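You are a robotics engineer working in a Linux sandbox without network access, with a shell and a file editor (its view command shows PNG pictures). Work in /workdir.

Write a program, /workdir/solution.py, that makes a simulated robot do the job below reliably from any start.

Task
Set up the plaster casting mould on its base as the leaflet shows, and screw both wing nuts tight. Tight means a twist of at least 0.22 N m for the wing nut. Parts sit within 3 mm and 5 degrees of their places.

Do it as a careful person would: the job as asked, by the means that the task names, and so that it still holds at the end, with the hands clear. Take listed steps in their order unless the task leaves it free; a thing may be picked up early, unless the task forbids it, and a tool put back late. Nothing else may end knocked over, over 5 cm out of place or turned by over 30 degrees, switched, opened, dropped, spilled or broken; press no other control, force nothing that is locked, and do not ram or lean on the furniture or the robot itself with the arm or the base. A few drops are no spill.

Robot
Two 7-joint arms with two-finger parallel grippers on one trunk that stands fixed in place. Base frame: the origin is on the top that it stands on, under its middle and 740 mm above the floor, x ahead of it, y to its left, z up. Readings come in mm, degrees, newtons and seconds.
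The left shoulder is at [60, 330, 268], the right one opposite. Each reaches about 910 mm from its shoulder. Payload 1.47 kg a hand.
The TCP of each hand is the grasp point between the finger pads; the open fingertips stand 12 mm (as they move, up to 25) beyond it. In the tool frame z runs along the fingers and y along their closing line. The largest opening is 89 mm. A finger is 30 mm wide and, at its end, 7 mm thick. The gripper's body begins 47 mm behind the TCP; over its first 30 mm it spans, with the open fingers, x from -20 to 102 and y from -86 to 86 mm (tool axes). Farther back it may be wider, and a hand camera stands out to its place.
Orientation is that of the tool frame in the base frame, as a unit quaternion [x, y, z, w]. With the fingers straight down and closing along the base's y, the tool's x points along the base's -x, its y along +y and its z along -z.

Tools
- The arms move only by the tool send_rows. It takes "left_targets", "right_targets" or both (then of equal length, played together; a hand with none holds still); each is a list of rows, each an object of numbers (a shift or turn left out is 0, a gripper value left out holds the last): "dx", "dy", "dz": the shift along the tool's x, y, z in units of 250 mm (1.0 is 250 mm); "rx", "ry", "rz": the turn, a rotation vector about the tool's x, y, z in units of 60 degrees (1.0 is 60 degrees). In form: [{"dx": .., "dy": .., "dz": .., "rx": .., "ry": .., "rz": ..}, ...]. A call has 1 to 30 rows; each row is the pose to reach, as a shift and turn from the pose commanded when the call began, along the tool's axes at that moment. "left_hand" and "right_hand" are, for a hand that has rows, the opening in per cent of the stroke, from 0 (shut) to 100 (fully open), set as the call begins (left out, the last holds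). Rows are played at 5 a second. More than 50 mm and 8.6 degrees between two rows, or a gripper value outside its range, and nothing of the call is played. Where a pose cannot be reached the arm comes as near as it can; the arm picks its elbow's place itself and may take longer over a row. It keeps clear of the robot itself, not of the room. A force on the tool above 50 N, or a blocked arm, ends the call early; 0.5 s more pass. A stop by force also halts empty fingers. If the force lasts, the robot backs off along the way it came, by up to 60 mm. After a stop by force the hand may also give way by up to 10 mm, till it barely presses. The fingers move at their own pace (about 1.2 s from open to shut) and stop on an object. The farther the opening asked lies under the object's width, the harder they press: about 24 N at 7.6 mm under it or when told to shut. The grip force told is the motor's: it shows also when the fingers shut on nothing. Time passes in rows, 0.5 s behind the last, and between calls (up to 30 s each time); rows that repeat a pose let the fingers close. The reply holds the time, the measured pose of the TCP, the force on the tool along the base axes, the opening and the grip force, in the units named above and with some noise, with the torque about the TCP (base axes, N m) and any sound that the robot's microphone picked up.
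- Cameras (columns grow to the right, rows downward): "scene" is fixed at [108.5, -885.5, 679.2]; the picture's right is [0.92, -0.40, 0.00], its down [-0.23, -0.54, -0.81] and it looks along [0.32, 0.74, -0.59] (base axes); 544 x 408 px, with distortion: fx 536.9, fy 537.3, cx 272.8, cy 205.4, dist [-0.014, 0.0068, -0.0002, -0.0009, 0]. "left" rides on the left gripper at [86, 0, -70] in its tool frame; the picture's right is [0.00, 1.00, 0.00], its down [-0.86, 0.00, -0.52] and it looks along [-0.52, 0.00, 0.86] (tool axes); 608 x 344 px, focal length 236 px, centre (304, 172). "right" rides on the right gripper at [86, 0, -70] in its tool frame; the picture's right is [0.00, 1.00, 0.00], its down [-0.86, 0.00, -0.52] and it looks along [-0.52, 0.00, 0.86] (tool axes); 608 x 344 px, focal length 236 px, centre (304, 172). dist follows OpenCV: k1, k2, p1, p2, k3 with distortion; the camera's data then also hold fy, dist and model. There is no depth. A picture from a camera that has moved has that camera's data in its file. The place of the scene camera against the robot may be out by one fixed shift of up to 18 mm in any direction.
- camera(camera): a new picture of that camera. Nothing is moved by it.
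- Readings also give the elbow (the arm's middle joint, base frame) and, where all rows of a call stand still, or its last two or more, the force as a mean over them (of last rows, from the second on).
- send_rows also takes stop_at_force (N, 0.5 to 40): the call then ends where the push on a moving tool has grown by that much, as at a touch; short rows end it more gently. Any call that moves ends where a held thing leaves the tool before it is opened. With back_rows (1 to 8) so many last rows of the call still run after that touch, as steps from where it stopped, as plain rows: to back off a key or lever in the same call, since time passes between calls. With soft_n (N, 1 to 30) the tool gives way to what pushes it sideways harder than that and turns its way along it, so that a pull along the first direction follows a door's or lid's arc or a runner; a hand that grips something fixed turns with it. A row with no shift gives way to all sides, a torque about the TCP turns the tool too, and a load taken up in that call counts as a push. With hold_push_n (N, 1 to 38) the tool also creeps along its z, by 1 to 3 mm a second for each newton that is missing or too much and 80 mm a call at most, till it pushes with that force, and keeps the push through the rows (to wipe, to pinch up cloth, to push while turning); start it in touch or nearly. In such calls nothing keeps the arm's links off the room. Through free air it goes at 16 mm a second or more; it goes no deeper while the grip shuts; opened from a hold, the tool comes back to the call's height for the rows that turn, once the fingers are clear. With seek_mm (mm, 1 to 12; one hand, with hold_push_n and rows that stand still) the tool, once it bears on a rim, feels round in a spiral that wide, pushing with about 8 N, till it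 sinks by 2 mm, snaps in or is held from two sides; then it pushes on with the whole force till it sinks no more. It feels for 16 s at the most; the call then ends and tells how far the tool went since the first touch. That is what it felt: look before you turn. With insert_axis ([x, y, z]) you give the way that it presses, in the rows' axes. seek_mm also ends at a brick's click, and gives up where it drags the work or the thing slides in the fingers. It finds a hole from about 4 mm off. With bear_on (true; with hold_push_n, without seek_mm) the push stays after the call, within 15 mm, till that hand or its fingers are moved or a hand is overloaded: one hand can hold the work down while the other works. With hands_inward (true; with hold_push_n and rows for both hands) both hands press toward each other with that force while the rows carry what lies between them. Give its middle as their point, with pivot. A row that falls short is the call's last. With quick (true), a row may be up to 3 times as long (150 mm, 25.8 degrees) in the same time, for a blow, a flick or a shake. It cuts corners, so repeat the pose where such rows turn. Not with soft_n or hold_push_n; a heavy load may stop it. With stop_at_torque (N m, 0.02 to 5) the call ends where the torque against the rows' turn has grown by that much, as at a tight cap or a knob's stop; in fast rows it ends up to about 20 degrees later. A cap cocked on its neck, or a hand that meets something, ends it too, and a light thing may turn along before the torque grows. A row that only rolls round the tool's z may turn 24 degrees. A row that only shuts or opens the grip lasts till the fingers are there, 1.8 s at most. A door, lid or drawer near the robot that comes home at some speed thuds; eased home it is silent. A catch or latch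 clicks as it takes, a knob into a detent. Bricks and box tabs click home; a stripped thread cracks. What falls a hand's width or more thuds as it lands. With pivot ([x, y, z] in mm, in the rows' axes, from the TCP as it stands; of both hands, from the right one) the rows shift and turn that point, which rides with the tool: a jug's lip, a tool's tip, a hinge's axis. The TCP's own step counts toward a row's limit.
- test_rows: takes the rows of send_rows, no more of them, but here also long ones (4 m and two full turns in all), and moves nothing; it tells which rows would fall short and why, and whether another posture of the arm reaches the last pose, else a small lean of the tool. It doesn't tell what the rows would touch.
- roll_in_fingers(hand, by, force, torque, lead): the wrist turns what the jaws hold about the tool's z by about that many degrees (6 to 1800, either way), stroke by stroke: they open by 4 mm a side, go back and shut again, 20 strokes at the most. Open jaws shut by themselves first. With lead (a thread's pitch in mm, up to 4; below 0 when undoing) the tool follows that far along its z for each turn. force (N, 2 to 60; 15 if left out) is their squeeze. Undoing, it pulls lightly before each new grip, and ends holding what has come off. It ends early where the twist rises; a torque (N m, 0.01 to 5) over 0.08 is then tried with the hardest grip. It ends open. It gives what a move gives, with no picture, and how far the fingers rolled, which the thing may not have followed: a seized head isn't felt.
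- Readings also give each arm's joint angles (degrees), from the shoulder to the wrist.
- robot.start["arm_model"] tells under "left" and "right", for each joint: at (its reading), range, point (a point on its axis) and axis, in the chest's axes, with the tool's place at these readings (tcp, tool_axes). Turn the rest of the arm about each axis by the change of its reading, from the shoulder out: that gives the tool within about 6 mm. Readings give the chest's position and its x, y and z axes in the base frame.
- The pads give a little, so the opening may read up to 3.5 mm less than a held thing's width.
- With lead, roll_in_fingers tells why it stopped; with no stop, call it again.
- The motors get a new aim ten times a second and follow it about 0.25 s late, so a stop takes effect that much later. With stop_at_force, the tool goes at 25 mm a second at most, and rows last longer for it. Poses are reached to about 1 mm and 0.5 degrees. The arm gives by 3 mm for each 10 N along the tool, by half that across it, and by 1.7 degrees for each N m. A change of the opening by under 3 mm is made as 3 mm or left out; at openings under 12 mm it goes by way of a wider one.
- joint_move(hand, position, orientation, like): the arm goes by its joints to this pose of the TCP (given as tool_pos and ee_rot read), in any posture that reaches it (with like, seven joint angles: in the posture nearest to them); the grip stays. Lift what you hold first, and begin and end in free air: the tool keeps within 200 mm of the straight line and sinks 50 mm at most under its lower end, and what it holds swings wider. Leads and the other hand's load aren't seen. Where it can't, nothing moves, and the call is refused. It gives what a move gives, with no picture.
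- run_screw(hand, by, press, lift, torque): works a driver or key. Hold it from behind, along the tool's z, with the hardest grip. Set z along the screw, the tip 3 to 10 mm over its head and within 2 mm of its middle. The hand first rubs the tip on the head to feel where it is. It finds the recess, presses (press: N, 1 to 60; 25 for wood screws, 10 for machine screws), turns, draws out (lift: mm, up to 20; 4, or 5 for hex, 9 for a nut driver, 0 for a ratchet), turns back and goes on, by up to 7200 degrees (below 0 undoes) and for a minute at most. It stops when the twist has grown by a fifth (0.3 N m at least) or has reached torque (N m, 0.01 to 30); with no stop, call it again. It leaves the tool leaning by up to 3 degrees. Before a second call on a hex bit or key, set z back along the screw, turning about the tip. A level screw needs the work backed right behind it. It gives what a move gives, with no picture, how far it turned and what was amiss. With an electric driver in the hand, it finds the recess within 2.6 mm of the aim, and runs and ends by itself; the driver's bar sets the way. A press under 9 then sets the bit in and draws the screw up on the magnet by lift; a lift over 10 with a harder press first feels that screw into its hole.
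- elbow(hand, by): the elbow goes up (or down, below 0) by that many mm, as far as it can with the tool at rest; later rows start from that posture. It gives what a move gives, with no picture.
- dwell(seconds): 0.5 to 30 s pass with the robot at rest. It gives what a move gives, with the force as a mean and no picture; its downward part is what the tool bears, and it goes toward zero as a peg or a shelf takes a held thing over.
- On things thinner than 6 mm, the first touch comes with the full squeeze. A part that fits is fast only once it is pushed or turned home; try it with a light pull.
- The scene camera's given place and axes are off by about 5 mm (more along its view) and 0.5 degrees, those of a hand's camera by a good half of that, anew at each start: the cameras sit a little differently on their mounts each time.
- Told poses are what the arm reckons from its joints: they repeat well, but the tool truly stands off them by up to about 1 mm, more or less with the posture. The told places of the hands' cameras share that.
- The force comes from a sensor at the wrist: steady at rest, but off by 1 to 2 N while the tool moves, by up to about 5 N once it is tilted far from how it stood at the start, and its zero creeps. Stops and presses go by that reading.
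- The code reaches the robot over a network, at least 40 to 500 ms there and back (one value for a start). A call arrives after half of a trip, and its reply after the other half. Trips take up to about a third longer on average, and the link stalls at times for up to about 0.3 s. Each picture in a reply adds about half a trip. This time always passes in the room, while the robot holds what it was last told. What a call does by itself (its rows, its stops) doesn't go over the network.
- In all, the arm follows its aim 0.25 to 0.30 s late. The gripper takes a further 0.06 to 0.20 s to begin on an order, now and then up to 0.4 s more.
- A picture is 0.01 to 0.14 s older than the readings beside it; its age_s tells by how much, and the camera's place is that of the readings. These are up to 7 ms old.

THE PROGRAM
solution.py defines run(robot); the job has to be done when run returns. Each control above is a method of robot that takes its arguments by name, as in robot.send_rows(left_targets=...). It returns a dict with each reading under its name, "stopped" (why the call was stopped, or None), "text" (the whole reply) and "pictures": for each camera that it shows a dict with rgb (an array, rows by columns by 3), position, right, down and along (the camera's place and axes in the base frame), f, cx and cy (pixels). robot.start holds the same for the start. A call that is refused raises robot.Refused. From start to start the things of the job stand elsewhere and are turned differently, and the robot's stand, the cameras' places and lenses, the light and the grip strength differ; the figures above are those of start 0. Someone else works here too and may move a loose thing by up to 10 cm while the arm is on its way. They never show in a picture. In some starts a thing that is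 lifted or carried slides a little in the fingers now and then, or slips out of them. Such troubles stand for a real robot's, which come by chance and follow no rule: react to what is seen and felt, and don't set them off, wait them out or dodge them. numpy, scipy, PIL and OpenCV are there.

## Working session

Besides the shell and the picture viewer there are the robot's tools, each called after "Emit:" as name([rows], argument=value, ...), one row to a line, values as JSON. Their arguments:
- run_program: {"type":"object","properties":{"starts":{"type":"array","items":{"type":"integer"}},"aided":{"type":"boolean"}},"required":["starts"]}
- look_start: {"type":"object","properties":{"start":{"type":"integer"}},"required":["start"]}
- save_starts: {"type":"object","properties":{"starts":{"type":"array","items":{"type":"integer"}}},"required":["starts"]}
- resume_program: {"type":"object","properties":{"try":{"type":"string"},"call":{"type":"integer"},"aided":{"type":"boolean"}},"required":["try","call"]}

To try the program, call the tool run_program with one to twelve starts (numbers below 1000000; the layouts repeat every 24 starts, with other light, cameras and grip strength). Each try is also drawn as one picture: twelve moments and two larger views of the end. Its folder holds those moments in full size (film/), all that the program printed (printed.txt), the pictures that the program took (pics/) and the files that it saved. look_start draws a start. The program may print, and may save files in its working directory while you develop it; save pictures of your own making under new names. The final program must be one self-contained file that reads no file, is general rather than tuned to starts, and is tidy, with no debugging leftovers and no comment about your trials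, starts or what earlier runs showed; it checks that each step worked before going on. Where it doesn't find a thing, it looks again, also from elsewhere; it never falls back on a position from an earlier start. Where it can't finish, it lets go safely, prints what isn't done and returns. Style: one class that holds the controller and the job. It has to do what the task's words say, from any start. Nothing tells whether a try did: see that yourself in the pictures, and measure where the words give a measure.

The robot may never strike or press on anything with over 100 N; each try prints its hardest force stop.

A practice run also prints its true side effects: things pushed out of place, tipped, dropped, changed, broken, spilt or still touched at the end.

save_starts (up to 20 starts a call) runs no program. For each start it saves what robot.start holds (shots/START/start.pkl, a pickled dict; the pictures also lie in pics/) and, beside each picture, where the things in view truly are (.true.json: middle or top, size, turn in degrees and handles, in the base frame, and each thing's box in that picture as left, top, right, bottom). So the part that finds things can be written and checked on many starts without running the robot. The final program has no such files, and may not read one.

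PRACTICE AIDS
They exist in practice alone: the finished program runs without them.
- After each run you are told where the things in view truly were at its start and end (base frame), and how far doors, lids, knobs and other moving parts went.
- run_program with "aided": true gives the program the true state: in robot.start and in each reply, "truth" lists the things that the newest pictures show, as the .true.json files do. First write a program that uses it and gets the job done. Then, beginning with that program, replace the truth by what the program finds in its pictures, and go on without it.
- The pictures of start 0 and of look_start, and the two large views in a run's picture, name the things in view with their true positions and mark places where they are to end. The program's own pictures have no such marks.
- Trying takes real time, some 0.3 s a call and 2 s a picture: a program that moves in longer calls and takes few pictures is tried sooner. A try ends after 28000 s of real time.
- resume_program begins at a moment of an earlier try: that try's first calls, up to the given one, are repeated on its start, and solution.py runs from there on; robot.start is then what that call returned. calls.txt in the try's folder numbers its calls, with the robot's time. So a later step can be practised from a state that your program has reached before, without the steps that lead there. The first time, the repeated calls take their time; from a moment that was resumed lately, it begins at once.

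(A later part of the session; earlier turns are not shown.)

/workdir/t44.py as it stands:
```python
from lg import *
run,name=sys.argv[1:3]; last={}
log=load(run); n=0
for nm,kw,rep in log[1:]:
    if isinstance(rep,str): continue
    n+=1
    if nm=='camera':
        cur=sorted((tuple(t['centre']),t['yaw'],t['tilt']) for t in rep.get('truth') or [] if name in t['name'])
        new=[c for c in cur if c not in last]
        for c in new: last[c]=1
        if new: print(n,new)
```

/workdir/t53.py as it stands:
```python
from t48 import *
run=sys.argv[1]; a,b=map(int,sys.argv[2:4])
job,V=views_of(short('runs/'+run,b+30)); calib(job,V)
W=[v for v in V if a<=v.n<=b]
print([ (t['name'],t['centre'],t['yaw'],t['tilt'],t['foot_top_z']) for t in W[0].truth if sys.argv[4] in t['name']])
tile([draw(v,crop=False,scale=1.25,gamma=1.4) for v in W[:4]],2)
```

Emit:
run_program(starts=[110,112,126,111,148,146,153,155], aided=true)

```text
start 110: the program ran to its end; ended at 1017 s after 473 calls; force stops 0; side effects: none; picture: runs/031_start110/film.png
truly, at the start (base frame, mm): mould base middle [294.0, -255.0, 44.0], turned -92.0 degrees; pink bead mould middle [278.0, -50.0, 10.0], turned 6.0 degrees; blue dentil mould middle [163.0, 82.0, 10.0], turned -170.0 degrees; long board middle [417.0, -265.0, 31.0], turned -90.0 degrees; long board middle [457.0, -265.0, 31.0], turned -90.0 degrees; long board middle [497.0, -265.0, 31.0], turned -90.0 degrees; end board middle [280.0, -454.0, 28.0], turned 0.0 degrees; clamp block middle [411.0, -453.0, 27.0], turned 21.0 degrees; end board middle [280.0, -496.0, 28.0], turned 0.0 degrees; clamp block middle [471.0, -523.0, 27.0], turned -129.0 degrees; wing nut middle [90.0, -243.0, 8.0], turned 97.0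 degrees; wing nut middle [411.0, -47.0, 8.0], turned 162.0 degrees; dimmer knob middle [320.0, 140.0, 7.0], turned -90.0 degrees; dimmer knob middle [260.0, 140.0, 7.0], turned -90.0 degrees; dimmer knob middle [320.0, 194.0, 7.0], turned -90.0 degrees; mould leaflet middle [624.0, -265.0, 133.0], turned -90.0 degrees
truly, at the end (base frame, mm): mould base middle [294.0, -255.0, 44.0], turned -92.0 degrees; pink bead mould middle [265.0, -254.0, 28.0], turned -92.0 degrees; blue dentil mould middle [323.0, -256.0, 28.0], turned 88.0 degrees; long board middle [236.0, -252.0, 38.0], turned -92.0 degrees; long board middle [351.0, -257.0, 38.0], turned -92.0 degrees; long board middle [293.0, -254.0, 38.0], turned 88.0 degrees; end board middle [297.0, -183.0, 40.0], turned -2.0 degrees; clamp block middle [291.0, -350.0, 45.0], turned 88.0 degrees; end board middle [291.0, -324.0, 40.0], turned 178.0 degrees; clamp block middle [298.0, -158.0, 45.0], turned -92.0 degrees; wing nut middle [90.0, -243.0, 8.0], turned 97.0 degrees; wing nut middle [289.0, -367.0, 82.0], turned 103.0 degrees; grid frame middle [363.0, 394.0, 4.0], turned -90.0 degrees; cover plate middle [447.0, 387.0, 10.0], turned -90.0 degrees; dimmer knob middle [320.0, 194.0, 7.0], turned -90.0 degrees; dimmer knob middle [260.0, 194.0, 7.0], turned -90.0 degrees
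END t 1016.4 real 859 cpu 236 setbacks 20 drops 0 Not set or not tight: wing nut

start 112: the program ran to its end; ended at 1035 s after 472 calls; force stops 0; side effects: none; picture: runs/031_start112/film.png
truly, at the start (base frame, mm): mould base middle [226.0, -115.0, 44.0], turned 179.0 degrees; pink bead mould middle [415.0, 201.0, 10.0], turned -155.0 degrees; blue dentil mould middle [256.0, 152.0, 10.0], turned 7.0 degrees; long board middle [417.0, -115.0, 31.0], turned -90.0 degrees; long board middle [457.0, -115.0, 31.0], turned -90.0 degrees; long board middle [497.0, -115.0, 31.0], turned -90.0 degrees; end board middle [280.0, -304.0, 28.0], turned 0.0 degrees; clamp block middle [457.0, -256.0, 27.0], turned 143.0 degrees; end board middle [280.0, -346.0, 28.0], turned 0.0 degrees; clamp block middle [447.0, -410.0, 27.0], turned 17.0 degrees; wing nut middle [447.0, 22.0, 8.0], turned -158.0 degrees; wing nut middle [88.0, 165.0, 8.0], turned 120.0 degrees; mould leaflet middle [624.0, -115.0, 133.0], turned -90.0 degrees
truly, at the end (base frame, mm): mould base middle [223.0, -113.0, 44.0], turned 179.0 degrees; pink bead mould middle [223.0, -142.0, 28.0], turned -1.0 degrees; blue dentil mould middle [224.0, -84.0, 28.0], turned -1.0 degrees; long board middle [223.0, -171.0, 38.0], turned -1.0 degrees; long board middle [224.0, -55.0, 38.0], turned 179.0 degrees; long board middle [224.0, -113.0, 38.0], turned -1.0 degrees; end board middle [294.0, -114.0, 40.0], turned -91.0 degrees; clamp block middle [127.0, -112.0, 45.0], turned -1.0 degrees; end board middle [153.0, -112.0, 40.0], turned 89.0 degrees; clamp block middle [320.0, -114.0, 45.0], turned 178.0 degrees; wing nut middle [111.0, -112.0, 82.0], turned 135.0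 degrees; wing nut middle [88.0, 165.0, 8.0], turned 120.0 degrees; grid frame middle [363.0, 544.0, 4.0], turned -90.0 degrees; cover plate middle [447.0, 537.0, 10.0], turned -90.0 degrees; switch leaflet middle [624.0, 540.0, 133.0], turned -90.0 degrees
END t 821.8 real 944 cpu 279 setbacks 20 drops 0 Not set or not tight: wing nut

start 126: the program ran to its end; ended at 2451 s after 1045 calls; force stops 0; side effects: none; picture: runs/031_start126/film.png
truly, at the start (base frame, mm): mould base middle [224.0, -51.0, 44.0], turned -22.0 degrees; pink bead mould middle [307.0, 238.0, 10.0], turned -2.0 degrees; blue dentil mould middle [175.0, 136.0, 10.0], turned -13.0 degrees; long board middle [417.0, -115.0, 31.0], turned -90.0 degrees; long board middle [457.0, -115.0, 31.0], turned -90.0 degrees; long board middle [497.0, -115.0, 31.0], turned -90.0 degrees; end board middle [280.0, -304.0, 28.0], turned 0.0 degrees; clamp block middle [445.0, -314.0, 27.0], turned 48.0 degrees; end board middle [280.0, -346.0, 28.0], turned 0.0 degrees; clamp block middle [192.0, -254.0, 27.0], turned 23.0 degrees; wing nut middle [473.0, 96.0, 8.0], turned -147.0 degrees; wing nut middle [344.0, -223.0, 8.0], turned 169.0 degrees; mould leaflet middle [621.0, -95.0, 133.0], turned -90.0 degrees
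truly, at the end (base frame, mm): mould base middle [216.0, -44.0, 44.0], turned -23.0 degrees; pink bead mould middle [205.0, -71.0, 28.0], turned -23.0 degrees; blue dentil mould middle [228.0, -18.0, 28.0], turned -23.0 degrees; long board middle [239.0, 9.0, 38.0], turned 157.0 degrees; long board middle [194.0, -98.0, 38.0], turned -23.0 degrees; long board middle [216.0, -44.0, 38.0], turned 157.0 degrees; end board middle [151.0, -17.0, 40.0], turned 67.0 degrees; clamp block middle [305.0, -83.0, 45.0], turned 156.0 degrees; end board middle [282.0, -72.0, 40.0], turned -113.0 degrees; clamp block middle [128.0, -7.0, 45.0], turned -24.0 degrees; wing nut middle [319.0, -88.0, 82.0], turned 171.0 degrees; wing nut middle [113.0, 0.0, 88.0], turned 42.0 degrees; dimmer knob middle [320.0, 344.0, 7.0], turned -90.0 degrees; dimmer knob middle [260.0, 344.0, 7.0], turned -90.0 degrees; dimmer knob middle [320.0, 290.0, 7.0], turned -90.0 degrees; dimmer knob middle [260.0, 290.0, 7.0], turned -90.0 degrees
END t 2450.9 real 1773 cpu 606 setbacks 20 drops 0 Not set or not tight: wing nut

start 111: the program ran to its end; ended at 2216 s after 1023 calls; force stops 0; side effects: none; picture: runs/031_start111/film.png
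truly, at the start (base frame, mm): mould base middle [222.0, -137.0, 44.0], turned -177.0 degrees; pink bead mould middle [350.0, 104.0, 10.0], turned 6.0 degrees; blue dentil mould middle [55.0, 107.0, 10.0], turned -163.0 degrees; long board middle [417.0, -115.0, 31.0], turned -90.0 degrees; long board middle [457.0, -115.0, 31.0], turned -90.0 degrees; long board middle [497.0, -115.0, 31.0], turned -90.0 degrees; end board middle [280.0, -304.0, 28.0], turned 0.0 degrees; clamp block middle [338.0, -397.0, 27.0], turned -145.0 degrees; end board middle [280.0, -346.0, 28.0], turned 0.0 degrees; clamp block middle [434.0, -386.0, 27.0], turned 167.0 degrees; wing nut middle [490.0, 21.0, 8.0], turned 106.0 degrees; wing nut middle [384.0, 33.0, 8.0], turned 41.0 degrees; mould leaflet middle [623.0, -108.0, 133.0], turned -91.0 degrees
truly, at the end (base frame, mm): mould base middle [221.0, -137.0, 44.0], turned -177.0 degrees; pink bead mould middle [220.0, -108.0, 28.0], turned -177.0 degrees; blue dentil mould middle [223.0, -166.0, 28.0], turned -177.0 degrees; long board middle [221.0, -136.0, 38.0], turned 3.0 degrees; long board middle [224.0, -194.0, 38.0], turned -177.0 degrees; long board middle [218.0, -78.0, 38.0], turned 3.0 degrees; end board middle [292.0, -132.0, 40.0], turned -87.0 degrees; clamp block middle [125.0, -141.0, 45.0], turned 3.0 degrees; end board middle [151.0, -140.0, 40.0], turned 93.0 degrees; clamp block middle [318.0, -131.0, 45.0], turned -177.0 degrees; wing nut middle [490.0, 21.0, 8.0], turned 106.0 degrees; wing nut middle [109.0, -142.0, 82.0], turned 144.0 degrees; dimmer knob middle [320.0, 344.0, 7.0], turned -90.0 degrees; dimmer knob middle [260.0, 344.0, 7.0], turned -90.0 degrees; dimmer knob middle [320.0, 290.0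, 7.0], turned -90.0 degrees; dimmer knob middle [260.0, 290.0, 7.0], turned -90.0 degrees
END t 2216.3 real 1678 cpu 535 setbacks 20 drops 0 Not set or not tight: wing nut, wing nut

start 148: the program ran to its end; ended at 1161 s after 546 calls; force stops 0; side effects: none; picture: runs/031_start148/film.png
truly, at the start (base frame, mm): mould base middle [208.0, -146.0, 44.0], turned -14.0 degrees; pink bead mould middle [283.0, 46.0, 10.0], turned -23.0 degrees; blue dentil mould middle [168.0, 244.0, 10.0], turned -173.0 degrees; long board middle [417.0, -115.0, 31.0], turned -90.0 degrees; long board middle [457.0, -115.0, 31.0], turned -90.0 degrees; long board middle [497.0, -115.0, 31.0], turned -90.0 degrees; end board middle [280.0, -304.0, 28.0], turned 0.0 degrees; clamp block middle [424.0, -310.0, 27.0], turned -22.0 degrees; end board middle [280.0, -346.0, 28.0], turned 0.0 degrees; clamp block middle [484.0, -392.0, 27.0], turned 145.0 degrees; wing nut middle [473.0, 22.0, 8.0], turned -83.0 degrees; wing nut middle [425.0, 144.0, 8.0], turned -178.0 degrees; mould leaflet middle [624.0, -115.0, 133.0], turned -90.0 degrees
truly, at the end (base frame, mm): mould base middle [204.0, -145.0, 44.0], turned -15.0 degrees; pink bead mould middle [197.0, -173.0, 28.0], turned -15.0 degrees; blue dentil mould middle [211.0, -117.0, 28.0], turned 165.0 degrees; long board middle [204.0, -145.0, 38.0], turned 165.0 degrees; long board middle [218.0, -89.0, 38.0], turned 165.0 degrees; long board middle [189.0, -201.0, 38.0], turned 165.0 degrees; end board middle [271.0, -163.0, 40.0], turned -105.0 degrees; clamp block middle [111.0, -121.0, 45.0], turned -16.0 degrees; end board middle [135.0, -126.0, 40.0], turned 75.0 degrees; clamp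 block middle [297.0, -171.0, 45.0], turned 165.0 degrees; wing nut middle [312.0, -174.0, 82.0], turned -62.0 degrees; wing nut middle [95.0, -117.0, 82.0], turned -61.0 degrees; cover plate middle [447.0, 537.0, 10.0], turned -90.0 degrees; switch leaflet middle [624.0, 540.0, 133.0], turned -90.0 degrees
END t 1160.6 real 926 cpu 118 setbacks 0 drops 0 The mould is set up and both wing nuts are tight.

start 146: the program ran to its end; ended at 963 s after 494 calls; force stops 0; side effects: none; picture: runs/031_start146/film.png
truly, at the start (base frame, mm): mould base middle [239.0, -112.0, 44.0], turned -88.0 degrees; pink bead mould middle [234.0, 81.0, 10.0], turned -7.0 degrees; blue dentil mould middle [376.0, 188.0, 10.0], turned -27.0 degrees; long board middle [417.0, -115.0, 31.0], turned -90.0 degrees; long board middle [457.0, -115.0, 31.0], turned -90.0 degrees; long board middle [497.0, -115.0, 31.0], turned -90.0 degrees; end board middle [280.0, -304.0, 28.0], turned 0.0 degrees; clamp block middle [407.0, -257.0, 27.0], turned 99.0 degrees; end board middle [280.0, -346.0, 28.0], turned 0.0 degrees; clamp block middle [409.0, -348.0, 27.0], turned -13.0 degrees; wing nut middle [397.0, 90.0, 8.0], turned -115.0 degrees; wing nut middle [480.0, 38.0, 8.0], turned -23.0 degrees; mould leaflet middle [626.0, -124.0, 133.0], turned -90.0 degrees
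truly, at the end (base frame, mm): mould base middle [239.0, -111.0, 44.0], turned -89.0 degrees; pink bead mould middle [210.0, -112.0, 28.0], turned 91.0 degrees; blue dentil mould middle [268.0, -110.0, 28.0], turned -89.0 degrees; long board middle [239.0, -111.0, 38.0], turned -89.0 degrees; long board middle [297.0, -110.0, 38.0], turned 91.0 degrees; long board middle [181.0, -112.0, 38.0], turned -89.0 degrees; end board middle [238.0, -41.0, 40.0], turned 1.0 degrees; clamp block middle [238.0, -14.0, 45.0], turned -89.0 degrees; end board middle [240.0, -181.0, 40.0], turned 1.0 degrees; clamp block middle [241.0, -207.0, 45.0], turned 91.0 degrees; wing nut middle [241.0, -223.0, 82.0], turned 108.0 degrees; wing nut middle [237.0, 1.0, 82.0], turned -134.0 degrees; dimmer knob middle [320.0, 290.0, 7.0], turned -90.0 degrees; switch leaflet middle [624.0, 540.0, 133.0], turned -90.0 degrees
END t 962.6 real 761 cpu 104 setbacks 0 drops 0 The mould is set up and both wing nuts are tight.

start 153: the program ran to its end; ended at 608 s after 279 calls; force stops 0; side effects: none; picture: runs/031_start153/film.png
truly, at the start (base frame, mm): mould base middle [219.0, -106.0, 44.0], turned 163.0 degrees; pink bead mould middle [249.0, 72.0, 10.0], turned 8.0 degrees; blue dentil mould middle [187.0, 220.0, 10.0], turned 89.0 degrees; long board middle [417.0, -115.0, 31.0], turned -90.0 degrees; long board middle [457.0, -115.0, 31.0], turned -90.0 degrees; long board middle [497.0, -115.0, 31.0], turned -90.0 degrees; end board middle [280.0, -304.0, 28.0], turned 0.0 degrees; clamp block middle [431.0, -298.0, 27.0], turned -32.0 degrees; end board middle [280.0, -346.0, 28.0], turned 0.0 degrees; clamp block middle [412.0, -388.0, 27.0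], turned 159.0 degrees; wing nut middle [427.0, 30.0, 8.0], turned 93.0 degrees; wing nut middle [464.0, 143.0, 8.0], turned -134.0 degrees; mould leaflet middle [618.0, -92.0, 133.0], turned -88.0 degrees
truly, at the end (base frame, mm): mould base middle [221.0, -105.0, 44.0], turned 163.0 degrees; pink bead mould middle [212.0, -132.0, 28.0], turned 163.0 degrees; blue dentil mould middle [229.0, -77.0, 28.0], turned 163.0 degrees; long board middle [204.0, -160.0, 38.0], turned -17.0 degrees; long board middle [238.0, -49.0, 38.0], turned -17.0 degrees; long board middle [221.0, -105.0, 38.0], turned -17.0 degrees; end board middle [288.0, -125.0, 40.0], turned -107.0 degrees; clamp block middle [128.0, -77.0, 45.0], turned -17.0 degrees; end board middle [154.0, -84.0, 40.0], turned 73.0 degrees; clamp block middle [313.0, -132.0, 45.0], turned 163.0 degrees; wing nut middle [427.0, 30.0, 8.0], turned 93.0 degrees; wing nut middle [356.0, 7.0, 10.0], turned 0.0 degrees; dimmer knob middle [320.0, 344.0, 7.0], turned -90.0 degrees; dimmer knob middle [320.0, 290.0, 7.0], turned -90.0 degrees; grid frame middle [363.0, 544.0, 4.0], turned -90.0 degrees; cover plate middle [447.0, 537.0, 10.0], turned -90.0 degrees
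END t 607.6 real 519 cpu 108 setbacks 20 drops 0 Not set or not tight: wing nut, wing nut

start 155: the program ran to its end; ended at 1068 s after 494 calls; force stops 0; side effects: none; picture: runs/031_start155/film.png
truly, at the start (base frame, mm): mould base middle [218.0, -80.0, 44.0], turned -10.0 degrees; pink bead mould middle [334.0, 84.0, 10.0], turned -5.0 degrees; blue dentil mould middle [239.0, 193.0, 10.0], turned 142.0 degrees; long board middle [417.0, -115.0, 31.0], turned -90.0 degrees; long board middle [457.0, -115.0, 31.0], turned -90.0 degrees; long board middle [497.0, -115.0, 31.0], turned -90.0 degrees; end board middle [280.0, -304.0, 28.0], turned 0.0 degrees; clamp block middle [422.0, -325.0, 27.0], turned -157.0 degrees; end board middle [280.0, -346.0, 28.0], turned 0.0 degrees; clamp block middle [389.0, -394.0, 27.0], turned 48.0 degrees; wing nut middle [380.0, 185.0, 8.0], turned -90.0 degrees; wing nut middle [458.0, 90.0, 8.0], turned -11.0 degrees; mould leaflet middle [620.0, -95.0, 133.0], turned -90.0 degrees
truly, at the end (base frame, mm): mould base middle [218.0, -79.0, 44.0], turned -10.0 degrees; pink bead mould middle [213.0, -107.0, 28.0], turned 170.0 degrees; blue dentil mould middle [223.0, -50.0, 28.0], turned 170.0 degrees; long board middle [207.0, -136.0, 38.0], turned 170.0 degrees; long board middle [228.0, -22.0, 38.0], turned -10.0 degrees; long board middle [218.0, -79.0, 38.0], turned 170.0 degrees; end board middle [149.0, -66.0, 40.0], turned 79.0 degrees; clamp block middle [124.0, -61.0, 45.0], turned -10.0 degrees; end board middle [287.0, -91.0, 40.0], turned -100.0 degrees; clamp block middle [313.0, -96.0, 45.0], turned 169.0 degrees; wing nut middle [328.0, -99.0, 82.0], turned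 125.0 degrees; wing nut middle [108.0, -58.0, 82.0], turned -175.0 degrees; dimmer knob middle [320.0, 344.0, 7.0], turned -90.0 degrees; dimmer knob middle [260.0, 344.0, 7.0], turned -90.0 degrees; dimmer knob middle [320.0, 290.0, 7.0], turned -90.0 degrees; dimmer knob middle [260.0, 290.0, 7.0], turned -90.0 degrees
END t 1067.7 real 832 cpu 105 setbacks 0 drops 0 The mould is set up and both wing nuts are tight.
```

```bash
cd /workdir; for r in 110 112 153; do echo "=== $r"; n=$(grep -n "Setback" runs/031_start$r/log.txt | head -1 | cut -d: -f1); sed -n "$((n-14)),$((n+12))p" runs/031_start$r/log.txt | cut -c1-190; done
```

```text
=== 110
#350    follow [ 293.7 -254.4    0.1   87.8] -0.00 base [0.78 0.54 0.39]
#350 CONFIRM wing nut [ 0.6  0.1  0.2 -0.  -0.2  0.3] q0.53 t 823.5
TAKE wing nut right grip [ -0.  21.  21. -35. -35. -85.] gap 43 cost 28.8 #350
   REFUSED joint_move it found no way there; nothing moved
TAKE wing nut right grip [ -0.  21.  21. -35. -35. -85.] gap 43 cost 36.3 #351
   REFUSED joint_move it found no way there; nothing moved
TAKE wing nut right grip [ -0.  21.  21. -35. -35. -85.] gap 43 cost 43.8 #351
   REFUSED joint_move it found no way there; nothing moved
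TAKE wing nut right grip [ -0.  21.  21. -35. -35. -85.] gap 43 cost 51.3 #351
   REFUSED joint_move it found no way there; nothing moved
TAKE wing nut right grip [ -0.  21.  21. -35. -35. -85.] gap 43 cost 58.8 #351
   REFUSED joint_move it found no way there; nothing moved
TAKE wing nut right grip [ -0.  21.  21. -35. -35. -85.] gap 43 cost 66.3 #351
   REFUSED joint_move it found no way there; nothing moved
Setback: no grip brings the wing nut to its place
TAKE wing nut right grip [ -0.  21.  21. -35. -35. -85.] gap 43 cost 73.8 #351
   REFUSED joint_move it found no way there; nothing moved
TAKE wing nut right grip [ -0.  21.  21. -35. -35. -85.] gap 43 cost 81.3 #351
   REFUSED joint_move it found no way there; nothing moved
TAKE wing nut right grip [ -0.  21.  21. -35. -35. -85.] gap 43 cost 88.8 #351
   REFUSED joint_move it found no way there; nothing moved
TAKE wing nut right grip [ -0.  21.  21. -35. -35. -85.] gap 43 cost 96.3 #351
   REFUSED joint_move it found no way there; nothing moved
TAKE wing nut right grip [ -0.  21.  21. -35. -35. -85.] gap 43 cost 103.8 #351
   REFUSED joint_move it found no way there; nothing moved
TAKE wing nut right grip [ -0.  21.  21. -35. -35. -85.] gap 43 cost 111.3 #351
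   REFUSED joint_move it found no way there; nothing moved
=== 112
#202    follow [ 431.8 -414.7   -0.    16.5] -0.00 clamp [0.89 0.89 0.81]
#204    follow [ 432.  -414.6    0.    16.5] -0.00 clamp [0.79 0.79 0.66]
#210 held [-1.3  0.1  6.3  0.   2.8  0. ]
#210    follow [ 226.8 -113.9    0.4   -0.9] 0.00 base [0.8  0.51 0.14]
#212 held [-0. -0.  0. -0. -0.  0.]
#212    follow [ 226.9 -113.7    0.3   -1. ] 0.00 base [0.8  0.53 0.5 ]
#214 peck short 68.8 [-1.7, 0.4, -0.4]
   #215 t=522.9 send_rows ['the right tool went since the first touch: [-2.3, 0.9, -0.1]']
#215 seek short 0.2 [-4.1, 2.0, 5.1]
#218    follow [ 225.  -112.7    0.3   -0.7] 0.04 base [0.79 0.31 0.25]
#218 CONFIRM clamp [ 0.6  0.1  0.1  0.  -0.  -0.7] q0.69 t 526.0
TAKE wing nut left grip [ -0.  21.  16. -47. -47. -81.] gap 58 cost 16.5 #218
#223    follow [ 78.5 159.6   8.  119.5] -0.01 wing nut [0.79 0.79 0.6 ]
   #224 t=548.5 send_rows ["left hand out of reach, approached as far as the arm can: row 5 (row 5: the arm would meet the robot's body; short by 6.0 mm and 0.0 degrees)"]
Setback: something is in the hand's way
TAKE wing nut left grip [ -0.  17.  16. -69.  69.  69.] gap 58 cost 4.9 #225
#227    follow [ 449.5   13.2    7.9 -156.8] -0.00 wing nut [0.81 0.8  0.38]
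#229    follow [ 449.4   13.2    7.9 -157.5] 0.01 wing nut [0.7  0.68 0.21]
   REFUSED joint_move it found no way there; nothing moved
   REFUSED joint_move it found no way there; nothing moved
#235 held [-0.8  0.  -0.1 -0.  -0.  -1. ]
#237 held [ 0.1 -0.  -0.1 -0.  -0.  -0. ]
TAKE wing nut right grip [  0.  -0.  27.   0.  -0. 180.] gap 38 cost 7.1 #241
#244    follow [309.8  75.3   0.  -44.8] 0.27 wing nut [0.72 0.72]
#246    follow [309.7  75.3   0.  -45.2] 0.00 wing nut [0.72 0.72]
#252 held [-0.5  0.2 -0.   0.   0.  -0.5]
#252    follow [ 224.2 -113.3    0.3   -0.6] 0.00 base [0.78 0.41 0.34]
=== 153
#76    follow [ 496.8 -113.9    6.    90.1] 0.00 long board [0.71 0.71 0.55]
#78    follow [ 496.8 -113.8    6.    90. ] -0.00 long board [0.73 0.73 0.58]
#84 held [-0.8 -0.   0.1 -0.   0.1 -0.1]
#84    follow [ 219.  -104.5    0.   163.1] 0.00 base [0.77 0.77 0.6 ]
#86 held [-0.3  0.1  0.1 -0.   0.1  0. ]
#86    follow [ 219.1 -104.5    0.   163.1] -0.00 base [0.79 0.79 0.77]
#88 peck short -0.0 [0.0, -0.1, 2.1]
#91    follow [ 219.1 -104.9    0.1  163.1] -0.00 base [0.79 0.74 0.73]
#91 CONFIRM long board [ 0.1 -0.3  0.5 -0.   0.1 -0. ] q0.48 t 229.7
TAKE long board left grip [  0.  -0.  54.   0.  -0. 180.] gap 31 cost 6.4 #91
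#95    follow [ 416.7 -113.4    6.    90.1] 0.14 long board [0.72 0.72 0.59]
#97    follow [ 416.9 -113.6    6.    90.1] 0.00 long board [0.76 0.76 0.6 ]
   #101 t=254.7 send_rows ['stopped in row 4 (left hand): the held thing left the tool; the commanded pose is now the measured one']
#101 LOSE long board [ 417.2 -113.3   99.5   90.2]
Setback: the long board slipped out of the fingers
#115 FIND long board [ 417.8 -114.5    6.1   89.5] tilt0 0.75 [0.75 0.75]
#115 INSPECT [0.93 0.93 0.81]
TAKE long board right grip [  0.  -0.  54.   0.  -0. 180.] gap 31 cost 6.8 #115
#118    follow [ 418.1 -114.2    6.1   89.6] 0.00 long board [0.75 0.75 0.54]
#120    follow [ 418.1 -114.1    6.1   89.5] -0.08 long board [0.68 0.68 0.56]
#126 held [-0.5  0.  -0.1  0.  -0.   0.1]
#126    follow [ 221.  -104.5    0.1  163. ] 0.00 base [0.77 0.77 0.46]
#128 held [-0.  -0.  -0.1  0.  -0.  -0. ]
#128    follow [ 221.1 -104.2    0.2  163. ] -0.01 base [0.88 0.86 0.86]
#132 peck short 3.6 [-0.5, -0.7, 0.3]
#133 firm short 3.5 [-0.7, -0.5, 0.3]
#134 wiggle short -0.0 [-1.8, -1.8, 3.7]
```

```bash
cd /workdir && for r in 126 111; do echo "=== $r"; grep -n -E "Setback|TAKE wing|LOSE|INSPECT" runs/031_start$r/log.txt | cut -c1-130 | head -24; done
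```

```text
=== 126
114:TAKE wing nut right grip [ -0.  17.  16. -69.  69.  69.] gap 58 cost 5.0 #225
122:TAKE wing nut left grip [-0.  0. 27.  0. -0.  0.] gap 38 cost 6.5 #243
156:TAKE wing nut left grip [  0.  17.  16. -69.  69.  69.] gap 58 cost 4.9 #348
159:TAKE wing nut right grip [  0.  16.  17. -68.  68.  70.] gap 58 cost 7.4 #354
165:TAKE wing nut right grip [  0.  -0.  27.   0.  -0. 180.] gap 38 cost 6.7 #373
169:TAKE wing nut right grip [-0.  0. 27.  0. -0.  0.] gap 38 cost 6.7 #378
182:#405 LOSE wing nut [120.7  -8.5  72.    0. ]
183:Setback: the wing nut doesn't get tight
187:Setback: the wing nut is not to be seen
191:Setback: the wing nut is not to be seen
195:Setback: the wing nut is not to be seen
198:Setback: the wing nut is not to be seen
202:Setback: the wing nut is not to be seen
206:Setback: the wing nut is not to be seen
210:Setback: the wing nut is not to be seen
214:Setback: the wing nut is not to be seen
218:Setback: the wing nut is not to be seen
223:Setback: the wing nut is not to be seen
227:Setback: the wing nut is not to be seen
231:Setback: the wing nut is not to be seen
236:Setback: the wing nut is not to be seen
240:Setback: the wing nut is not to be seen
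247:Setback: the wing nut is not to be seen
251:Setback: the wing nut is not to be seen
=== 111
80:#147 LOSE long board [ 221.6  -77.4   13.4 -176.3]
81:Setback: the long board doesn't seem to sit in its place
83:#161 INSPECT [0.27 0.63 0.62]
84:#161 LOSE pink mould [ 223.7 -106.3   18.4 -176.4]
85:Setback: a part has been knocked out of its place
87:#173 INSPECT [0.63 0.64]
88:#173 LOSE pink mould [ 219.8 -107.2   37.1 -176.4]
89:Setback: no grip on the pink mould is within reach
91:#185 INSPECT [0.76 0.72]
108:#223 LOSE long board [ 219.6  -77.5   13.2 -176.4]
109:Setback: the long board doesn't seem to sit in its place
111:#237 INSPECT [0.92 0.89 0.8 ]
156:#320 LOSE clamp [ 448.  -390.   151.2  166.8]
157:Setback: the clamp slipped out of the fingers
184:TAKE wing nut right grip [  0.  17.  16. -69.  69.  69.] gap 58 cost 4.7 #387
189:TAKE wing nut right grip [-0.  0. 27.  0. -0.  0.] gap 38 cost 8.4 #405
192:#410 LOSE wing nut [319.3  20.3  -0.   -0. ]
193:Setback: the wing nut is not where it was
195:TAKE wing nut right grip [  0.  -0.  27.   0.  -0. 180.] gap 38 cost 9.4 #425
199:#434 LOSE wing nut [414.9  -2.3 123.8  74.5]
200:Setback: the wing nut slipped out of the fingers
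202:TAKE wing nut right grip [  0.  -0.  27.   0.  -0. 180.] gap 38 cost 12.3 #448
242:#567 LOSE wing nut [ 106.4 -143.    72.   142.6]
243:Setback: the wing nut doesn't seem to sit in its place
```

```bash
cd /workdir && echo == 153; grep -n -E "TAKE wing" runs/031_start153/log.txt | head -3; n=$(grep -n "TAKE wing" runs/031_start153/log.txt | head -1 | cut -d: -f1); sed -n "$n,$((n+24))p" runs/031_start153/log.txt | cut -c1-190; echo == 126; sed -n 165,190p runs/031_start126/log.txt | cut -c1-190
```

```text
== 153
118:TAKE wing nut right grip [ -0.  17.  16. -69.  69.  69.] gap 58 cost 4.7 #241
TAKE wing nut right grip [ -0.  17.  16. -69.  69.  69.] gap 58 cost 4.7 #241
#245    follow [ 472.6  136.3    8.  -133.2] 0.00 wing nut [0.74 0.74 0.37]
#247 FIND wing nut [ 473.7  135.9    8.  -131.8] tilt90 0.65 [0.65 0.3 ]
#247    follow [ 472.7  135.8    8.  -134.2] 0.04 wing nut [0.65 0.65 0.3 ]
#253 held [ 11.    1.6  13.    0.1 -17.4  -0.5]
#255 held [ 0.   0.5  0.  -0.   0.   1. ]
   #256 t=589.5 send_rows ['right hand out of reach, approached as far as the arm can: row 2 (row 2: the arm is stretched; short by 9.0 mm and 0.0 degrees)']
Setback: something is in the hand's way
   REFUSED joint_move it found no way there; nothing moved
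Setback: the wing nut can't be brought to its place
   REFUSED joint_move it found no way there; nothing moved
Setback: the wing nut can't be brought to its place
   REFUSED joint_move it found no way there; nothing moved
Setback: the wing nut can't be brought to its place
   REFUSED joint_move it found no way there; nothing moved
Setback: the wing nut can't be brought to its place
   REFUSED joint_move it found no way there; nothing moved
Setback: the wing nut can't be brought to its place
   REFUSED joint_move it found no way there; nothing moved
Setback: the wing nut can't be brought to its place
   REFUSED joint_move it found no way there; nothing moved
Setback: the wing nut can't be brought to its place
   REFUSED joint_move it found no way there; nothing moved
Setback: the wing nut can't be brought to its place
   REFUSED joint_move it found no way there; nothing moved
== 126
TAKE wing nut right grip [  0.  -0.  27.   0.  -0. 180.] gap 38 cost 6.7 #373
#376    follow [ 301.8  116.    -0.  -102.7] 0.18 wing nut [0.76 0.73]
#378 FIND wing nut [ 301.5  116.3   -0.  -106.9] tilt0 0.66 [0.66]
#378    follow [ 301.6  116.1   -0.  -106.4] 0.00 wing nut [0.66 0.66]
TAKE wing nut right grip [-0.  0. 27.  0. -0.  0.] gap 38 cost 6.7 #378
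#381 FIND wing nut [ 302.1  116.    -0.  -106.7] tilt0 0.64 [0.64]
#381    follow [ 302.1  116.1    0.  -106.6] 0.00 wing nut [0.64 0.64]
#383    follow [ 302.2  115.8    0.  -106.8] -0.00 wing nut [0.7  0.69]
#389 held [ 0.8  0.2 -0.   0.   0.  -0. ]
#389    follow [225.9 -50.2   0.3 158.4] -0.00 base [0.78 0.39 0.15]
#391 held [ 0.  -0.1 -0.   0.   0.  -0.3]
#391    follow [225.8 -50.2   0.3 158.4] 0.00 base [0.72 0.24 0.2 ]
#393 peck short 7.5 [-0.6, 0.0, -1.3]
   #394 t=829.5 send_rows ['the right tool went since the first touch: [-0.2, -12.3, -0.2]']
#394 seek short -0.2 [-0.1, 3.9, 2.0]
#395 stroke [120.9 -22.5 104.4 -51.4] [-1.6, 2.3, 6.0] [0.03, -0.1, 0.02] 16.0
#400 stroke [119.7  -8.6 102.2 -52.1] [-3.2, -2.9, 3.2] [0.01, -0.01, 0.06] 16.0
#405 LOSE wing nut [120.7  -8.5  72.    0. ]
Setback: the wing nut doesn't get tight
#417 FIND wing nut [-28.7  21.8  18.5  40.8] tilt129 0.51 [0.48 0.48]
#432 FIND wing nut [ 114.8 -330.     3.4   70.6] tilt59 0.59 [0.58 0.58]
#436 FIND wing nut [ 125.3 -339.5   22.3   83.1] tilt161 0.52 [0.52 0.48]
Setback: the wing nut is not to be seen
#446 FIND wing nut [ 38.5  23.1  48.7 -78.1] tilt136 0.51 [0.46 0.46]
#460 FIND wing nut [ 121.  -317.2   12.6  105.4] tilt151 0.58 [0.57 0.56]
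#464 FIND wing nut [ 123.5 -314.8   18.9  -79.9] tilt160 0.50 [0.47 0.45]
```

```bash
cd /workdir && echo == 111; sed -n 74,111p runs/031_start111/log.txt | cut -c1-170; echo ...; sed -n 184,262p runs/031_start111/log.txt | grep -v -E "stroke|twist" | cut -c1-170
```

```text
== 111
#138    follow [ 225.  -135.6    0.4    3.8] 0.04 base [0.86 0.85 0.83]
#142 peck short 4.0 [0.1, 0.6, 0.5]
#143 firm short 4.1 [0.4, 0.3, 0.3]
#144 wiggle short 1.9 [-0.1, 1.6, 4.9]
#147    follow [ 225.4 -135.5    0.4    3.7] 0.00 base [0.8 0.8 0.7]
#147 CONFIRM long board [-0.1  0.2  4.3  0.   0.9  0. ] q0.46 t 292.5
#147 LOSE long board [ 221.6  -77.4   13.4 -176.3]
Setback: the long board doesn't seem to sit in its place
#161 FIND long board [220.8 -77.7  15.2   3.6] tilt2 0.79 [0.79 0.79]
#161 INSPECT [0.27 0.63 0.62]
#161 LOSE pink mould [ 223.7 -106.3   18.4 -176.4]
Setback: a part has been knocked out of its place
#173 FIND pink mould [ 219.8 -107.2   37.1 -176.4] tilt180 0.94 [0.93 0.93]
#173 INSPECT [0.63 0.64]
#173 LOSE pink mould [ 219.8 -107.2   37.1 -176.4]
Setback: no grip on the pink mould is within reach
#185 FIND pink mould [ 219.7 -106.9   18.1    3.7] tilt0 0.95 [0.93 0.93]
#185 INSPECT [0.76 0.72]
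TAKE long board right grip [81. -0. 53.  0.  2. -0.] gap 31 cost 4.9 #185
#188    follow [220.6 -77.9  15.2   4. ] 0.00 long board [0.85 0.83 0.71]
#190    follow [220.8 -77.9  15.2   4. ] 0.00 long board [0.8  0.8  0.74]
#196 held [ 0.  -0.  -0.8  0.  -0.5  0.1]
#198 held [ 0.   0.2 -0.  -0.   0.  -0.2]
TAKE long board right grip [-0.  0. 54.  0. -0.  0.] gap 31 cost 5.4 #202
#205    follow [ 496.4 -115.5    6.    90. ] -0.00 long board [0.73 0.73 0.62]
#207    follow [ 496.2 -115.5    6.    89.9] -0.00 long board [0.78 0.78 0.58]
#213 held [-0.3  0.  -0.   0.  -0.3  0.1]
#213    follow [ 222.8 -135.6    0.2    3.4] -0.00 base [0.76 0.76 0.52]
#215 held [-0.   0.   0.   0.   0.  -0.1]
#215    follow [ 223.  -135.8    0.3    3.6] -0.00 base [0.89 0.89 0.88]
#219 peck short 3.0 [0.3, 0.1, -0.4]
#220 firm short 1.6 [-0.4, -0.1, 0.8]
#223    follow [ 223.2 -135.6    0.3    3.6] 0.02 base [0.8  0.8  0.67]
#223 CONFIRM long board [-2.8  0.1  3.3 -0.   0.6  0.1] q0.49 t 457.4
#223 LOSE long board [ 219.6  -77.5   13.2 -176.4]
Setback: the long board doesn't seem to sit in its place
#237 FIND long board [ 218.2  -77.4   12.9 -176.4] tilt0 0.79 [0.79 0.79]
#237 INSPECT [0.92 0.89 0.8 ]
...
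TAKE wing nut right grip [  0.  17.  16. -69.  69.  69.] gap 58 cost 4.7 #387
#391    follow [377.2  41.2   8.   39.3] -0.00 wing nut [0.78 0.77 0.42]
#393    follow [377.2  41.    8.   40. ] -0.01 wing nut [0.79 0.79 0.37]
#399 held [ 0.3 -0.  -0.  -0.  -0.   0.1]
#401 held [ 0.1  0.2 -0.  -0.  -0.   0.5]
TAKE wing nut right grip [-0.  0. 27.  0. -0.  0.] gap 38 cost 8.4 #405
#408    follow [319.3  20.3  -0.   -0. ] 0.40 wing nut [0.81 0.81]
#410 FIND wing nut [391.    3.    0.   45.2] tilt0 0.63 [0.08]
#410 LOSE wing nut [319.3  20.3  -0.   -0. ]
Setback: the wing nut is not where it was
#425 FIND wing nut [417.8  -1.7   0.   73.8] tilt0 0.74 [0.74 0.74]
TAKE wing nut right grip [  0.  -0.  27.   0.  -0. 180.] gap 38 cost 9.4 #425
#428    follow [415.3  -1.7   0.   73.9] 0.05 wing nut [0.76 0.76]
#430    follow [415.5  -2.    0.   74.5] 0.01 wing nut [0.68 0.68]
   #434 t=903.6 send_rows ['stopped in row 5 (right hand): the held thing left the tool; the commanded pose is now the measured one']
#434 LOSE wing nut [414.9  -2.3 123.8  74.5]
Setback: the wing nut slipped out of the fingers
#448 FIND wing nut [416.3  -1.5  -0.5  49.4] tilt1 0.71 [0.71 0.49]
TAKE wing nut right grip [  0.  -0.  27.   0.  -0. 180.] gap 38 cost 12.3 #448
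#451    follow [416.4  -1.5  -0.5  49.3] -0.01 wing nut [0.7 0.7]
#453    follow [416.3  -2.   -0.5  49.8] -0.00 wing nut [0.73 0.72]
#459 held [ 0.2 -1.8  0.   0.   0.   0.5]
#459    follow [ 221.3 -136.     0.1    3.6] 0.00 base [0.78 0.44 0.37]
#461 held [-1.2 -0.4  1.6  0.1  6.5  1.3]
#461    follow [ 221.6 -135.8    0.1    3.7] -0.02 base [0.71 0.33 0.26]
#463 peck short 7.1 [0.4, -0.1, 1.1]
   #464 t=969.5 send_rows ['the right tool went since the first touch: [0.8, -1.0, -9.2]', 'stopped in row 2 (right hand): it sank and bears again, or is held from two si
#464 seek short -2.4 [0.5, 0.6, 0.9]
#567    follow [ 219.2 -137.5    0.1    2.8] 0.08 base [0.71 0.43 0.4 ]
#567 CONFIRM wing nut [-0.6 -0.4  0.9  0.  -0.  -0. ] q0.15 t 1122.8
#567 LOSE wing nut [ 106.4 -143.    72.   142.6]
Setback: the wing nut doesn't seem to sit in its place
   REFUSED joint_move it found no way there; nothing moved
   REFUSED joint_move it found no way there; nothing moved
   REFUSED joint_move it found no way there; nothing moved
   REFUSED joint_move it found no way there; nothing moved
#579 FIND wing nut [ 35.5  -3.1  42.6 -50.1] tilt133 0.52 [0.49 0.48]
#593 FIND wing nut [260.8 279.3   8.  171.6] tilt89 0.50 [0.5  0.49]
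   REFUSED joint_move it found no way there; nothing moved
#606 FIND wing nut [ 386.7  431.     2.6 -123. ] tilt78 0.55 [0.53 0.5 ]
Setback: the wing nut is not to be seen
   REFUSED joint_move it found no way there; nothing moved
   REFUSED joint_move it found no way there; nothing moved
   REFUSED joint_move it found no way there; nothing moved
#617 FIND wing nut [ 19.3 -13.5  22.4 -28.2] tilt59 0.55 [0.53 0.49]
#631 FIND wing nut [257.8 347.5   0.  124.7] tilt0 0.52 [0.5  0.46]
   REFUSED joint_move it found no way there; nothing moved
#644 FIND wing nut [ 385.3  502.2    8.  -109.2] tilt90 0.54 [0.53 0.52]
Setback: the wing nut is not to be seen
   REFUSED joint_move it found no way there; nothing moved
   REFUSED joint_move it found no way there; nothing moved
```

```bash
cd /workdir && cat tr.py lg.py t44.py t53.py | head -90; python tr.py 031_start153 247 260 right j | cut -c1-230
```

```text
from lg import *
def trace(run,a,b,hand,j=False):
    n=0
    for name,kw,rep in load(run)[1:]:
        if isinstance(rep,str): continue
        n+=1
        if a<=n<=b:
            if name=='camera': print(n,'cam',[(t['name'][:6],t['centre'],t['yaw'],t['tilt']) for t in rep.get('truth') or [] if 'nut' in t['name'] or 'base' in t['name']])
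            else:
                R=Rotation.from_quat(rep[hand+'_ee_rot']).as_matrix(); rows=kw.get(hand+'_targets')
                r=(np.array(list(rows[-1].values()))*np.repeat([250,60],3)).round(1) if rows else ''
                print(n,name[:5],r,rep[hand+'_tool_pos'],'yaw %.1f tilt %.1f'%(heading(R),np.degrees(np.arccos(-R[2,2]))),rep[hand+'_finger_gap'],rep[hand+'_wrist_force'],rep[hand+'_wrist_torque'][2],(rep['stopped'] or '')[:40],np.round(rep[hand+'_joint angles']) if j else '')
if __name__=='__main__': trace(sys.argv[1],int(sys.argv[2]),int(sys.argv[3]),sys.argv[4],len(sys.argv)>5)
import pickle,time,json,glob,sys,os
exec(open('src/vis.py').read()+open('src/arm.py').read()+open('src/job.py').read())
np.set_printoptions(precision=2,suppress=True,linewidth=200)
def load(run):
    out=[]; f=open(os.path.join(run if '/' in run else 'runs/'+run,'log.pkl'),'rb')
    while True:
        try: name,kw,rep=pickle.load(f)
        except EOFError: return out
        if isinstance(rep,dict) and rep.get('pictures'):
            for p in rep['pictures'].values(): p['rgb']=cv2.imdecode(p['rgb'],1)
        out.append((name,kw,rep))
class Fake:
    class Refused(Exception): pass
    def __init__(s,log): s.log=log; s.i=1; s.start=log[0][2]; s.n=0; s.truth=s.start.get('truth')
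    def __getattr__(s,name):
        def call(**kw):
            n,k,rep=s.log[s.i]; s.i+=1; s.n+=1
            assert n==name,(n,name,s.i)
            if isinstance(rep,str): raise s.Refused(rep)
            if name=='camera': s.truth=rep.get('truth')
            return rep
        return call
def views_of(log,misfit=None):
    job=MouldSetter(Fake(log)); out=[]; last=log[0][2]
    for i,(n,kw,rep) in enumerate(log):
        if n=='camera':
            h=kw['camera']
            if h not in job.bench: job.bench[h]=bench_colour([rep['pictures'][h],log[0][2]['pictures'][h]])
            v=make_view(rep['pictures'][h],job.bench[h],job.camera[h],(misfit or job.misfit)[h],last[h+'_finger_gap']); v.hand=h; v.truth=rep.get('truth'); v.i=i; v.n=sum(not isinstance(r[2],str) for r in log[1:i+1]); out.append(v)
        elif isinstance(rep,dict) and 'left_finger_gap' in rep: last=rep
    return job,out
def draw(view,items=(),scale=3,crop=True,pad=20,gamma=1.2,size=None,blockers=()):
    im=np.clip(255*(view.rgb[...,::-1]/255)**(1/gamma),0,255).astype(np.uint8)
    P=[]
    for shape,pose in items:
        p,a,o,*_=edges_in_view(view,shape,pose,blockers)
        P.append((project(view,carry(pose,p)),o))
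    lo=np.array([0,0]);hi=np.array(im.shape[1::-1])
    if crop and P:
        allp=np.vstack([p for p,o in P])
        if len(allp): lo=np.maximum(allp.min(0)-pad,0).astype(int); hi=np.minimum(allp.max(0)+pad,hi).astype(int)
    if size: scale=min(size[0]/(hi-lo)[0],size[1]/(hi-lo)[1])
    im=cv2.resize(im[lo[1]:hi[1],lo[0]:hi[0]],None,fx=scale,fy=scale,interpolation=cv2.INTER_CUBIC)
    for p,o in P:
        for q,k in zip(p,o):
            c=((q-lo+0.5)*scale-0.5); cv2.circle(im,(int(round(c[0])),int(round(c[1]))),1 if scale>2 else 0,(255,255,0) if k else (255,0,255),-1)
    if size:
        out=np.zeros((size[1],size[0],3),np.uint8); h,w=min(im.shape[0],size[1]),min(im.shape[1],size[0]); out[:h,:w]=im[:h,:w]; im=out
    return im
def tile(ims,cols,out='v/a.png',labels=None):
    ims=[i.copy() for i in ims]
    if labels:
        for i,l in zip(ims,labels): cv2.putText(i,str(l),(3,12),0,0.42,(0,255,255),1)
    while len(ims)%cols: ims.append(ims[0]*0)
    cv2.imwrite(out,np.vstack([np.hstack(ims[i:i+cols]) for i in range(0,len(ims),cols)]))
def ps(T): return np.r_[T[:3,3],heading(T)]

TNAME={'mould base':'base','pink bead mould':'pink','blue dentil mould':'blue','long board':'long','end board':'end','clamp block':'clamp','wing nut':'nut','mould leaflet':'leaflet'}
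def true_pose(t):
    n=TNAME.get(t['name']); c=t['centre']; z=t['foot_top_z'][0]
    T=shift(c[0],c[1],z)@turn(Z,t['yaw'])
    if n=='clamp': T=T@shift(-16)
    if n=='nut' and t['tilt']>80: T=T@shift(0,10,8)@turn(X,90)
    return n,T
def all_truth(V):
    d={}
    for v in V:
        for t in v.truth or []: d[(t['name'],tuple(t['centre']))]=t
    return [true_pose(t) for t in d.values() if t['name'] in TNAME]

def calib(job,V,verbose=False):
    for h in HANDS:
        W=[v for v in V[:6] if v.hand==h]; job.adjust(h,W,rough_misfit(W))
    if verbose: print(*[step_of(job.misfit[h]).round(1) for h in HANDS])
    for v in V: v.pose=v.told@job.misfit[v.hand]
    p=locate_resting(V[:6],FOOT,propose(V[:6],FOOT,np.eye(4),((0,-680),(620,400)),1)[0],())
    for h in HANDS:
247 cam [('mould ', [221.0, -105.0, 44.0], 163.0, 0), ('wing n', [427.0, 30.0, 8.0], 93.0, 90), ('wing n', [464.0, 143.0, 8.0], -134.0, 90)]
248 send_ [-0.4  0.   0.   0.   0.   1. ] [461.3, 147.1, 61.0] yaw 136.0 tilt 0.3 58.3 [0.0, -0.2, -0.4] -0.02  [ 48.  40.   2.  87.  -2.  52. -85.]
249 send_ [ 0.  -0.  36.4 -0.   0.   0. ] [461.8, 146.9, 24.9] yaw 136.0 tilt 0.2 58.3 [0.1, -0.4, -0.3] -0.01  [ 48.  44.   2.  88.  -2.  48. -85.]
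250 send_ [0. 0. 0. 0. 0. 0.] [461.4, 147.1, 25.3] yaw 136.0 tilt 0.1 36.0 [0.1, -0.2, 2.3] -0.02  [ 48.  44.   2.  88.  -2.  48. -85.]
251 send_ [  -0.    -0.  -185.4   -0.     0.    -0. ] [460.6, 146.6, 209.2] yaw 136.0 tilt 0.2 36.0 [0.2, -0.3, -1.0] -0.02  [ 48.  31.   2.  77.  -1.  72. -85.]
252 joint  [355.7, 18.9, 210.6] yaw -90.0 tilt 59.9 36.0 [-0.1, -0.1, -1.0] 0.0  [ 64.  44.  -1.  67. -27. 123. 151.]
253 cam [('mould ', [221.0, -105.0, 44.0], 163.0, 0), ('wing n', [427.0, 30.0, 8.0], 93.0, 90), ('wing n', [356.0, -2.0, 191.0], 0.0, 17)]
254 send_ [-121.3   -1.7   52.6   -0.1   17.4    0.5] [357.4, 34.8, 78.9] yaw -92.1 tilt 77.3 36.0 [0.0, 0.6, -0.8] -0.01  [ 68.  84.  -7.  28. -30. 138. 145.]
255 cam [('mould ', [221.0, -105.0, 44.0], 163.0, 0), ('wing n', [427.0, 30.0, 8.0], 93.0, 90), ('wing n', [357.0, 8.0, 66.0], 0.0, 35)]
256 send_ [-34.2  -0.3   7.6   0.   -0.   -1. ] [357.0, 32.5, 52.7] yaw -89.0 tilt 77.4 36.0 [-0.3, -0.3, -1.1] 0.03  [ 74.  90. -33.  26.  -9. 135. 138.]
257 send_ [153.5   0.6 -34.4  -0.    0.    0. ] [357.5, 32.4, 210.7] yaw -88.5 tilt 77.3 36.0 [-0.3, -0.1, -1.3] 0.03  [ 80.  70. -36.  42. -18. 137. 127.]
258 send_ [-204.9   -0.8   45.9   -0.     0.     0. ] [356.3, 30.4, 40.6] yaw -89.0 tilt 77.3 36.0 [-0.2, 0.0, -0.7] 0.03  [ 73.  93. -34.  22.  -8. 136. 138.]
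259 send_ [0. 0. 0. 0. 0. 0.] [356.2, 30.5, 40.6] yaw -89.0 tilt 77.3 49.9 [0.0, 0.1, -0.5] 0.0  [ 73.  93. -34.  22.  -8. 136. 138.]
260 send_ [165.2   0.7 -37.4   0.   -0.   -0. ] [356.6, 30.5, 209.9] yaw -88.8 tilt 77.1 49.9 [0.1, -0.3, -0.6] -0.03  [ 81.  69. -38.  44. -17. 136. 127.]
```

```bash
cd /workdir && for f in runs/02[5-8]*/log.txt runs/031*/log.txt; do awk -v f=$f '/^TAKE/{k=$2} /peck short|seek short|firm short/{ if(k=="wing"||k=="clamp") printf "%s:%s %s  ", substr(k,1,1),$2,$4} END{print f}' $f; done | sed 's/runs\///; s/\/log.txt//' | cut -c1-220
```

```text
025_start1
c:peck 0.5  025_start12
c:peck 69.4  c:peck 70.0  c:peck 0.1  c:peck 0.0  025_start5
c:peck 0.7  025_start8
c:peck 0.8  c:peck 70.0  c:peck 70.7  c:peck 0.6  w:peck 1.4  w:peck 0.5  026_start12
c:peck 0.3  c:peck 0.1  w:peck 9.6  w:peck 10.4  w:peck 1.0  w:peck -0.2  026_start8
c:peck 70.1  c:peck 70.1  c:peck 0.0  c:peck -0.2  w:peck 9.5  w:peck 9.9  w:peck 8.6  w:peck 9.9  w:peck 8.9  w:peck 11.6  w:peck 11.7  w:peck 10.7  w:peck 10.8  w:peck 11.9  w:peck 10.6  w:peck 10.8  w:peck 10.6  w:pec
c:peck 0.2  c:peck 0.8  w:peck 8.7  w:peck 12.0  w:peck 11.6  w:peck 12.2  w:peck 12.2  w:peck 12.5  w:peck 12.4  w:peck 12.3  w:peck 12.4  w:peck 12.2  w:peck 12.4  w:peck 12.3  w:peck 12.3  w:peck 10.2  w:peck 12.7  w:
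c:peck -0.2  c:peck 0.0  w:peck 10.0  w:peck 11.3  w:peck 1.5  w:peck 1.5  027_start102
c:peck 0.3  c:peck 1.1  027_start103
c:peck 0.2  c:peck -0.3  w:peck 9.8  w:peck 7.6  w:peck -0.1  w:peck 0.3  027_start105
c:peck 0.2  027_start106
c:peck 70.8  c:peck 70.8  c:peck 70.1  c:peck 70.8  c:peck 70.8  c:peck 70.8  c:peck 70.8  c:peck 70.9  c:peck 71.1  c:peck 70.9  c:peck 1.3  c:peck -0.2  w:peck 8.8  w:peck 9.5  w:peck 0.8  w:peck -0.1  027_start107
c:peck 24.9  c:firm 0.1  c:peck 0.3  w:peck 8.3  w:peck 9.1  w:peck 0.3  w:peck 1.8  027_start109
c:peck 0.4  c:peck 0.1  w:peck 8.0  w:seek -1.7  w:peck 7.7  w:seek -0.0  028_start103
028_start106
028_start110
c:peck 69.4  c:seek -0.7  c:peck 68.5  c:seek -0.0  w:peck 7.5  w:seek -0.4  w:peck 0.2  028_start111
c:peck 34.5  c:firm -0.4  c:peck 70.1  c:seek 0.3  028_start112
c:peck 0.0  c:peck 0.4  w:peck 8.7  w:seek 0.0  w:peck 8.6  w:seek 0.2  028_start113
c:peck -0.4  c:peck 68.8  c:seek -0.4  w:peck 7.3  w:seek -0.9  w:peck 8.3  w:seek -0.2  028_start124
c:peck 0.1  c:peck 0.3  w:peck -0.1  w:peck 0.4  028_start126
c:peck 0.2  c:peck 0.0  w:peck 0.2  031_start110
c:peck -0.3  c:peck 0.5  w:peck 7.1  w:seek -2.4  031_start111
c:peck 0.0  c:peck 68.8  c:seek 0.2  w:peck 0.2  031_start112
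c:peck 0.5  c:peck 0.3  w:peck 8.8  w:seek 0.2  w:peck 7.5  w:seek -0.2  031_start126
c:peck 0.0  c:peck -0.1  w:peck -0.1  w:peck -0.3  031_start146
c:peck 68.4  c:seek -0.3  c:peck 69.1  c:seek 2.7  c:firm -0.8  w:peck -0.6  w:peck 7.9  w:seek -0.3  031_start148
c:peck 70.1  c:seek 0.1  c:peck 0.6  031_start153
c:peck 70.2  c:seek 0.4  c:peck -0.1  w:peck 0.3  w:peck 0.0  031_start155
```

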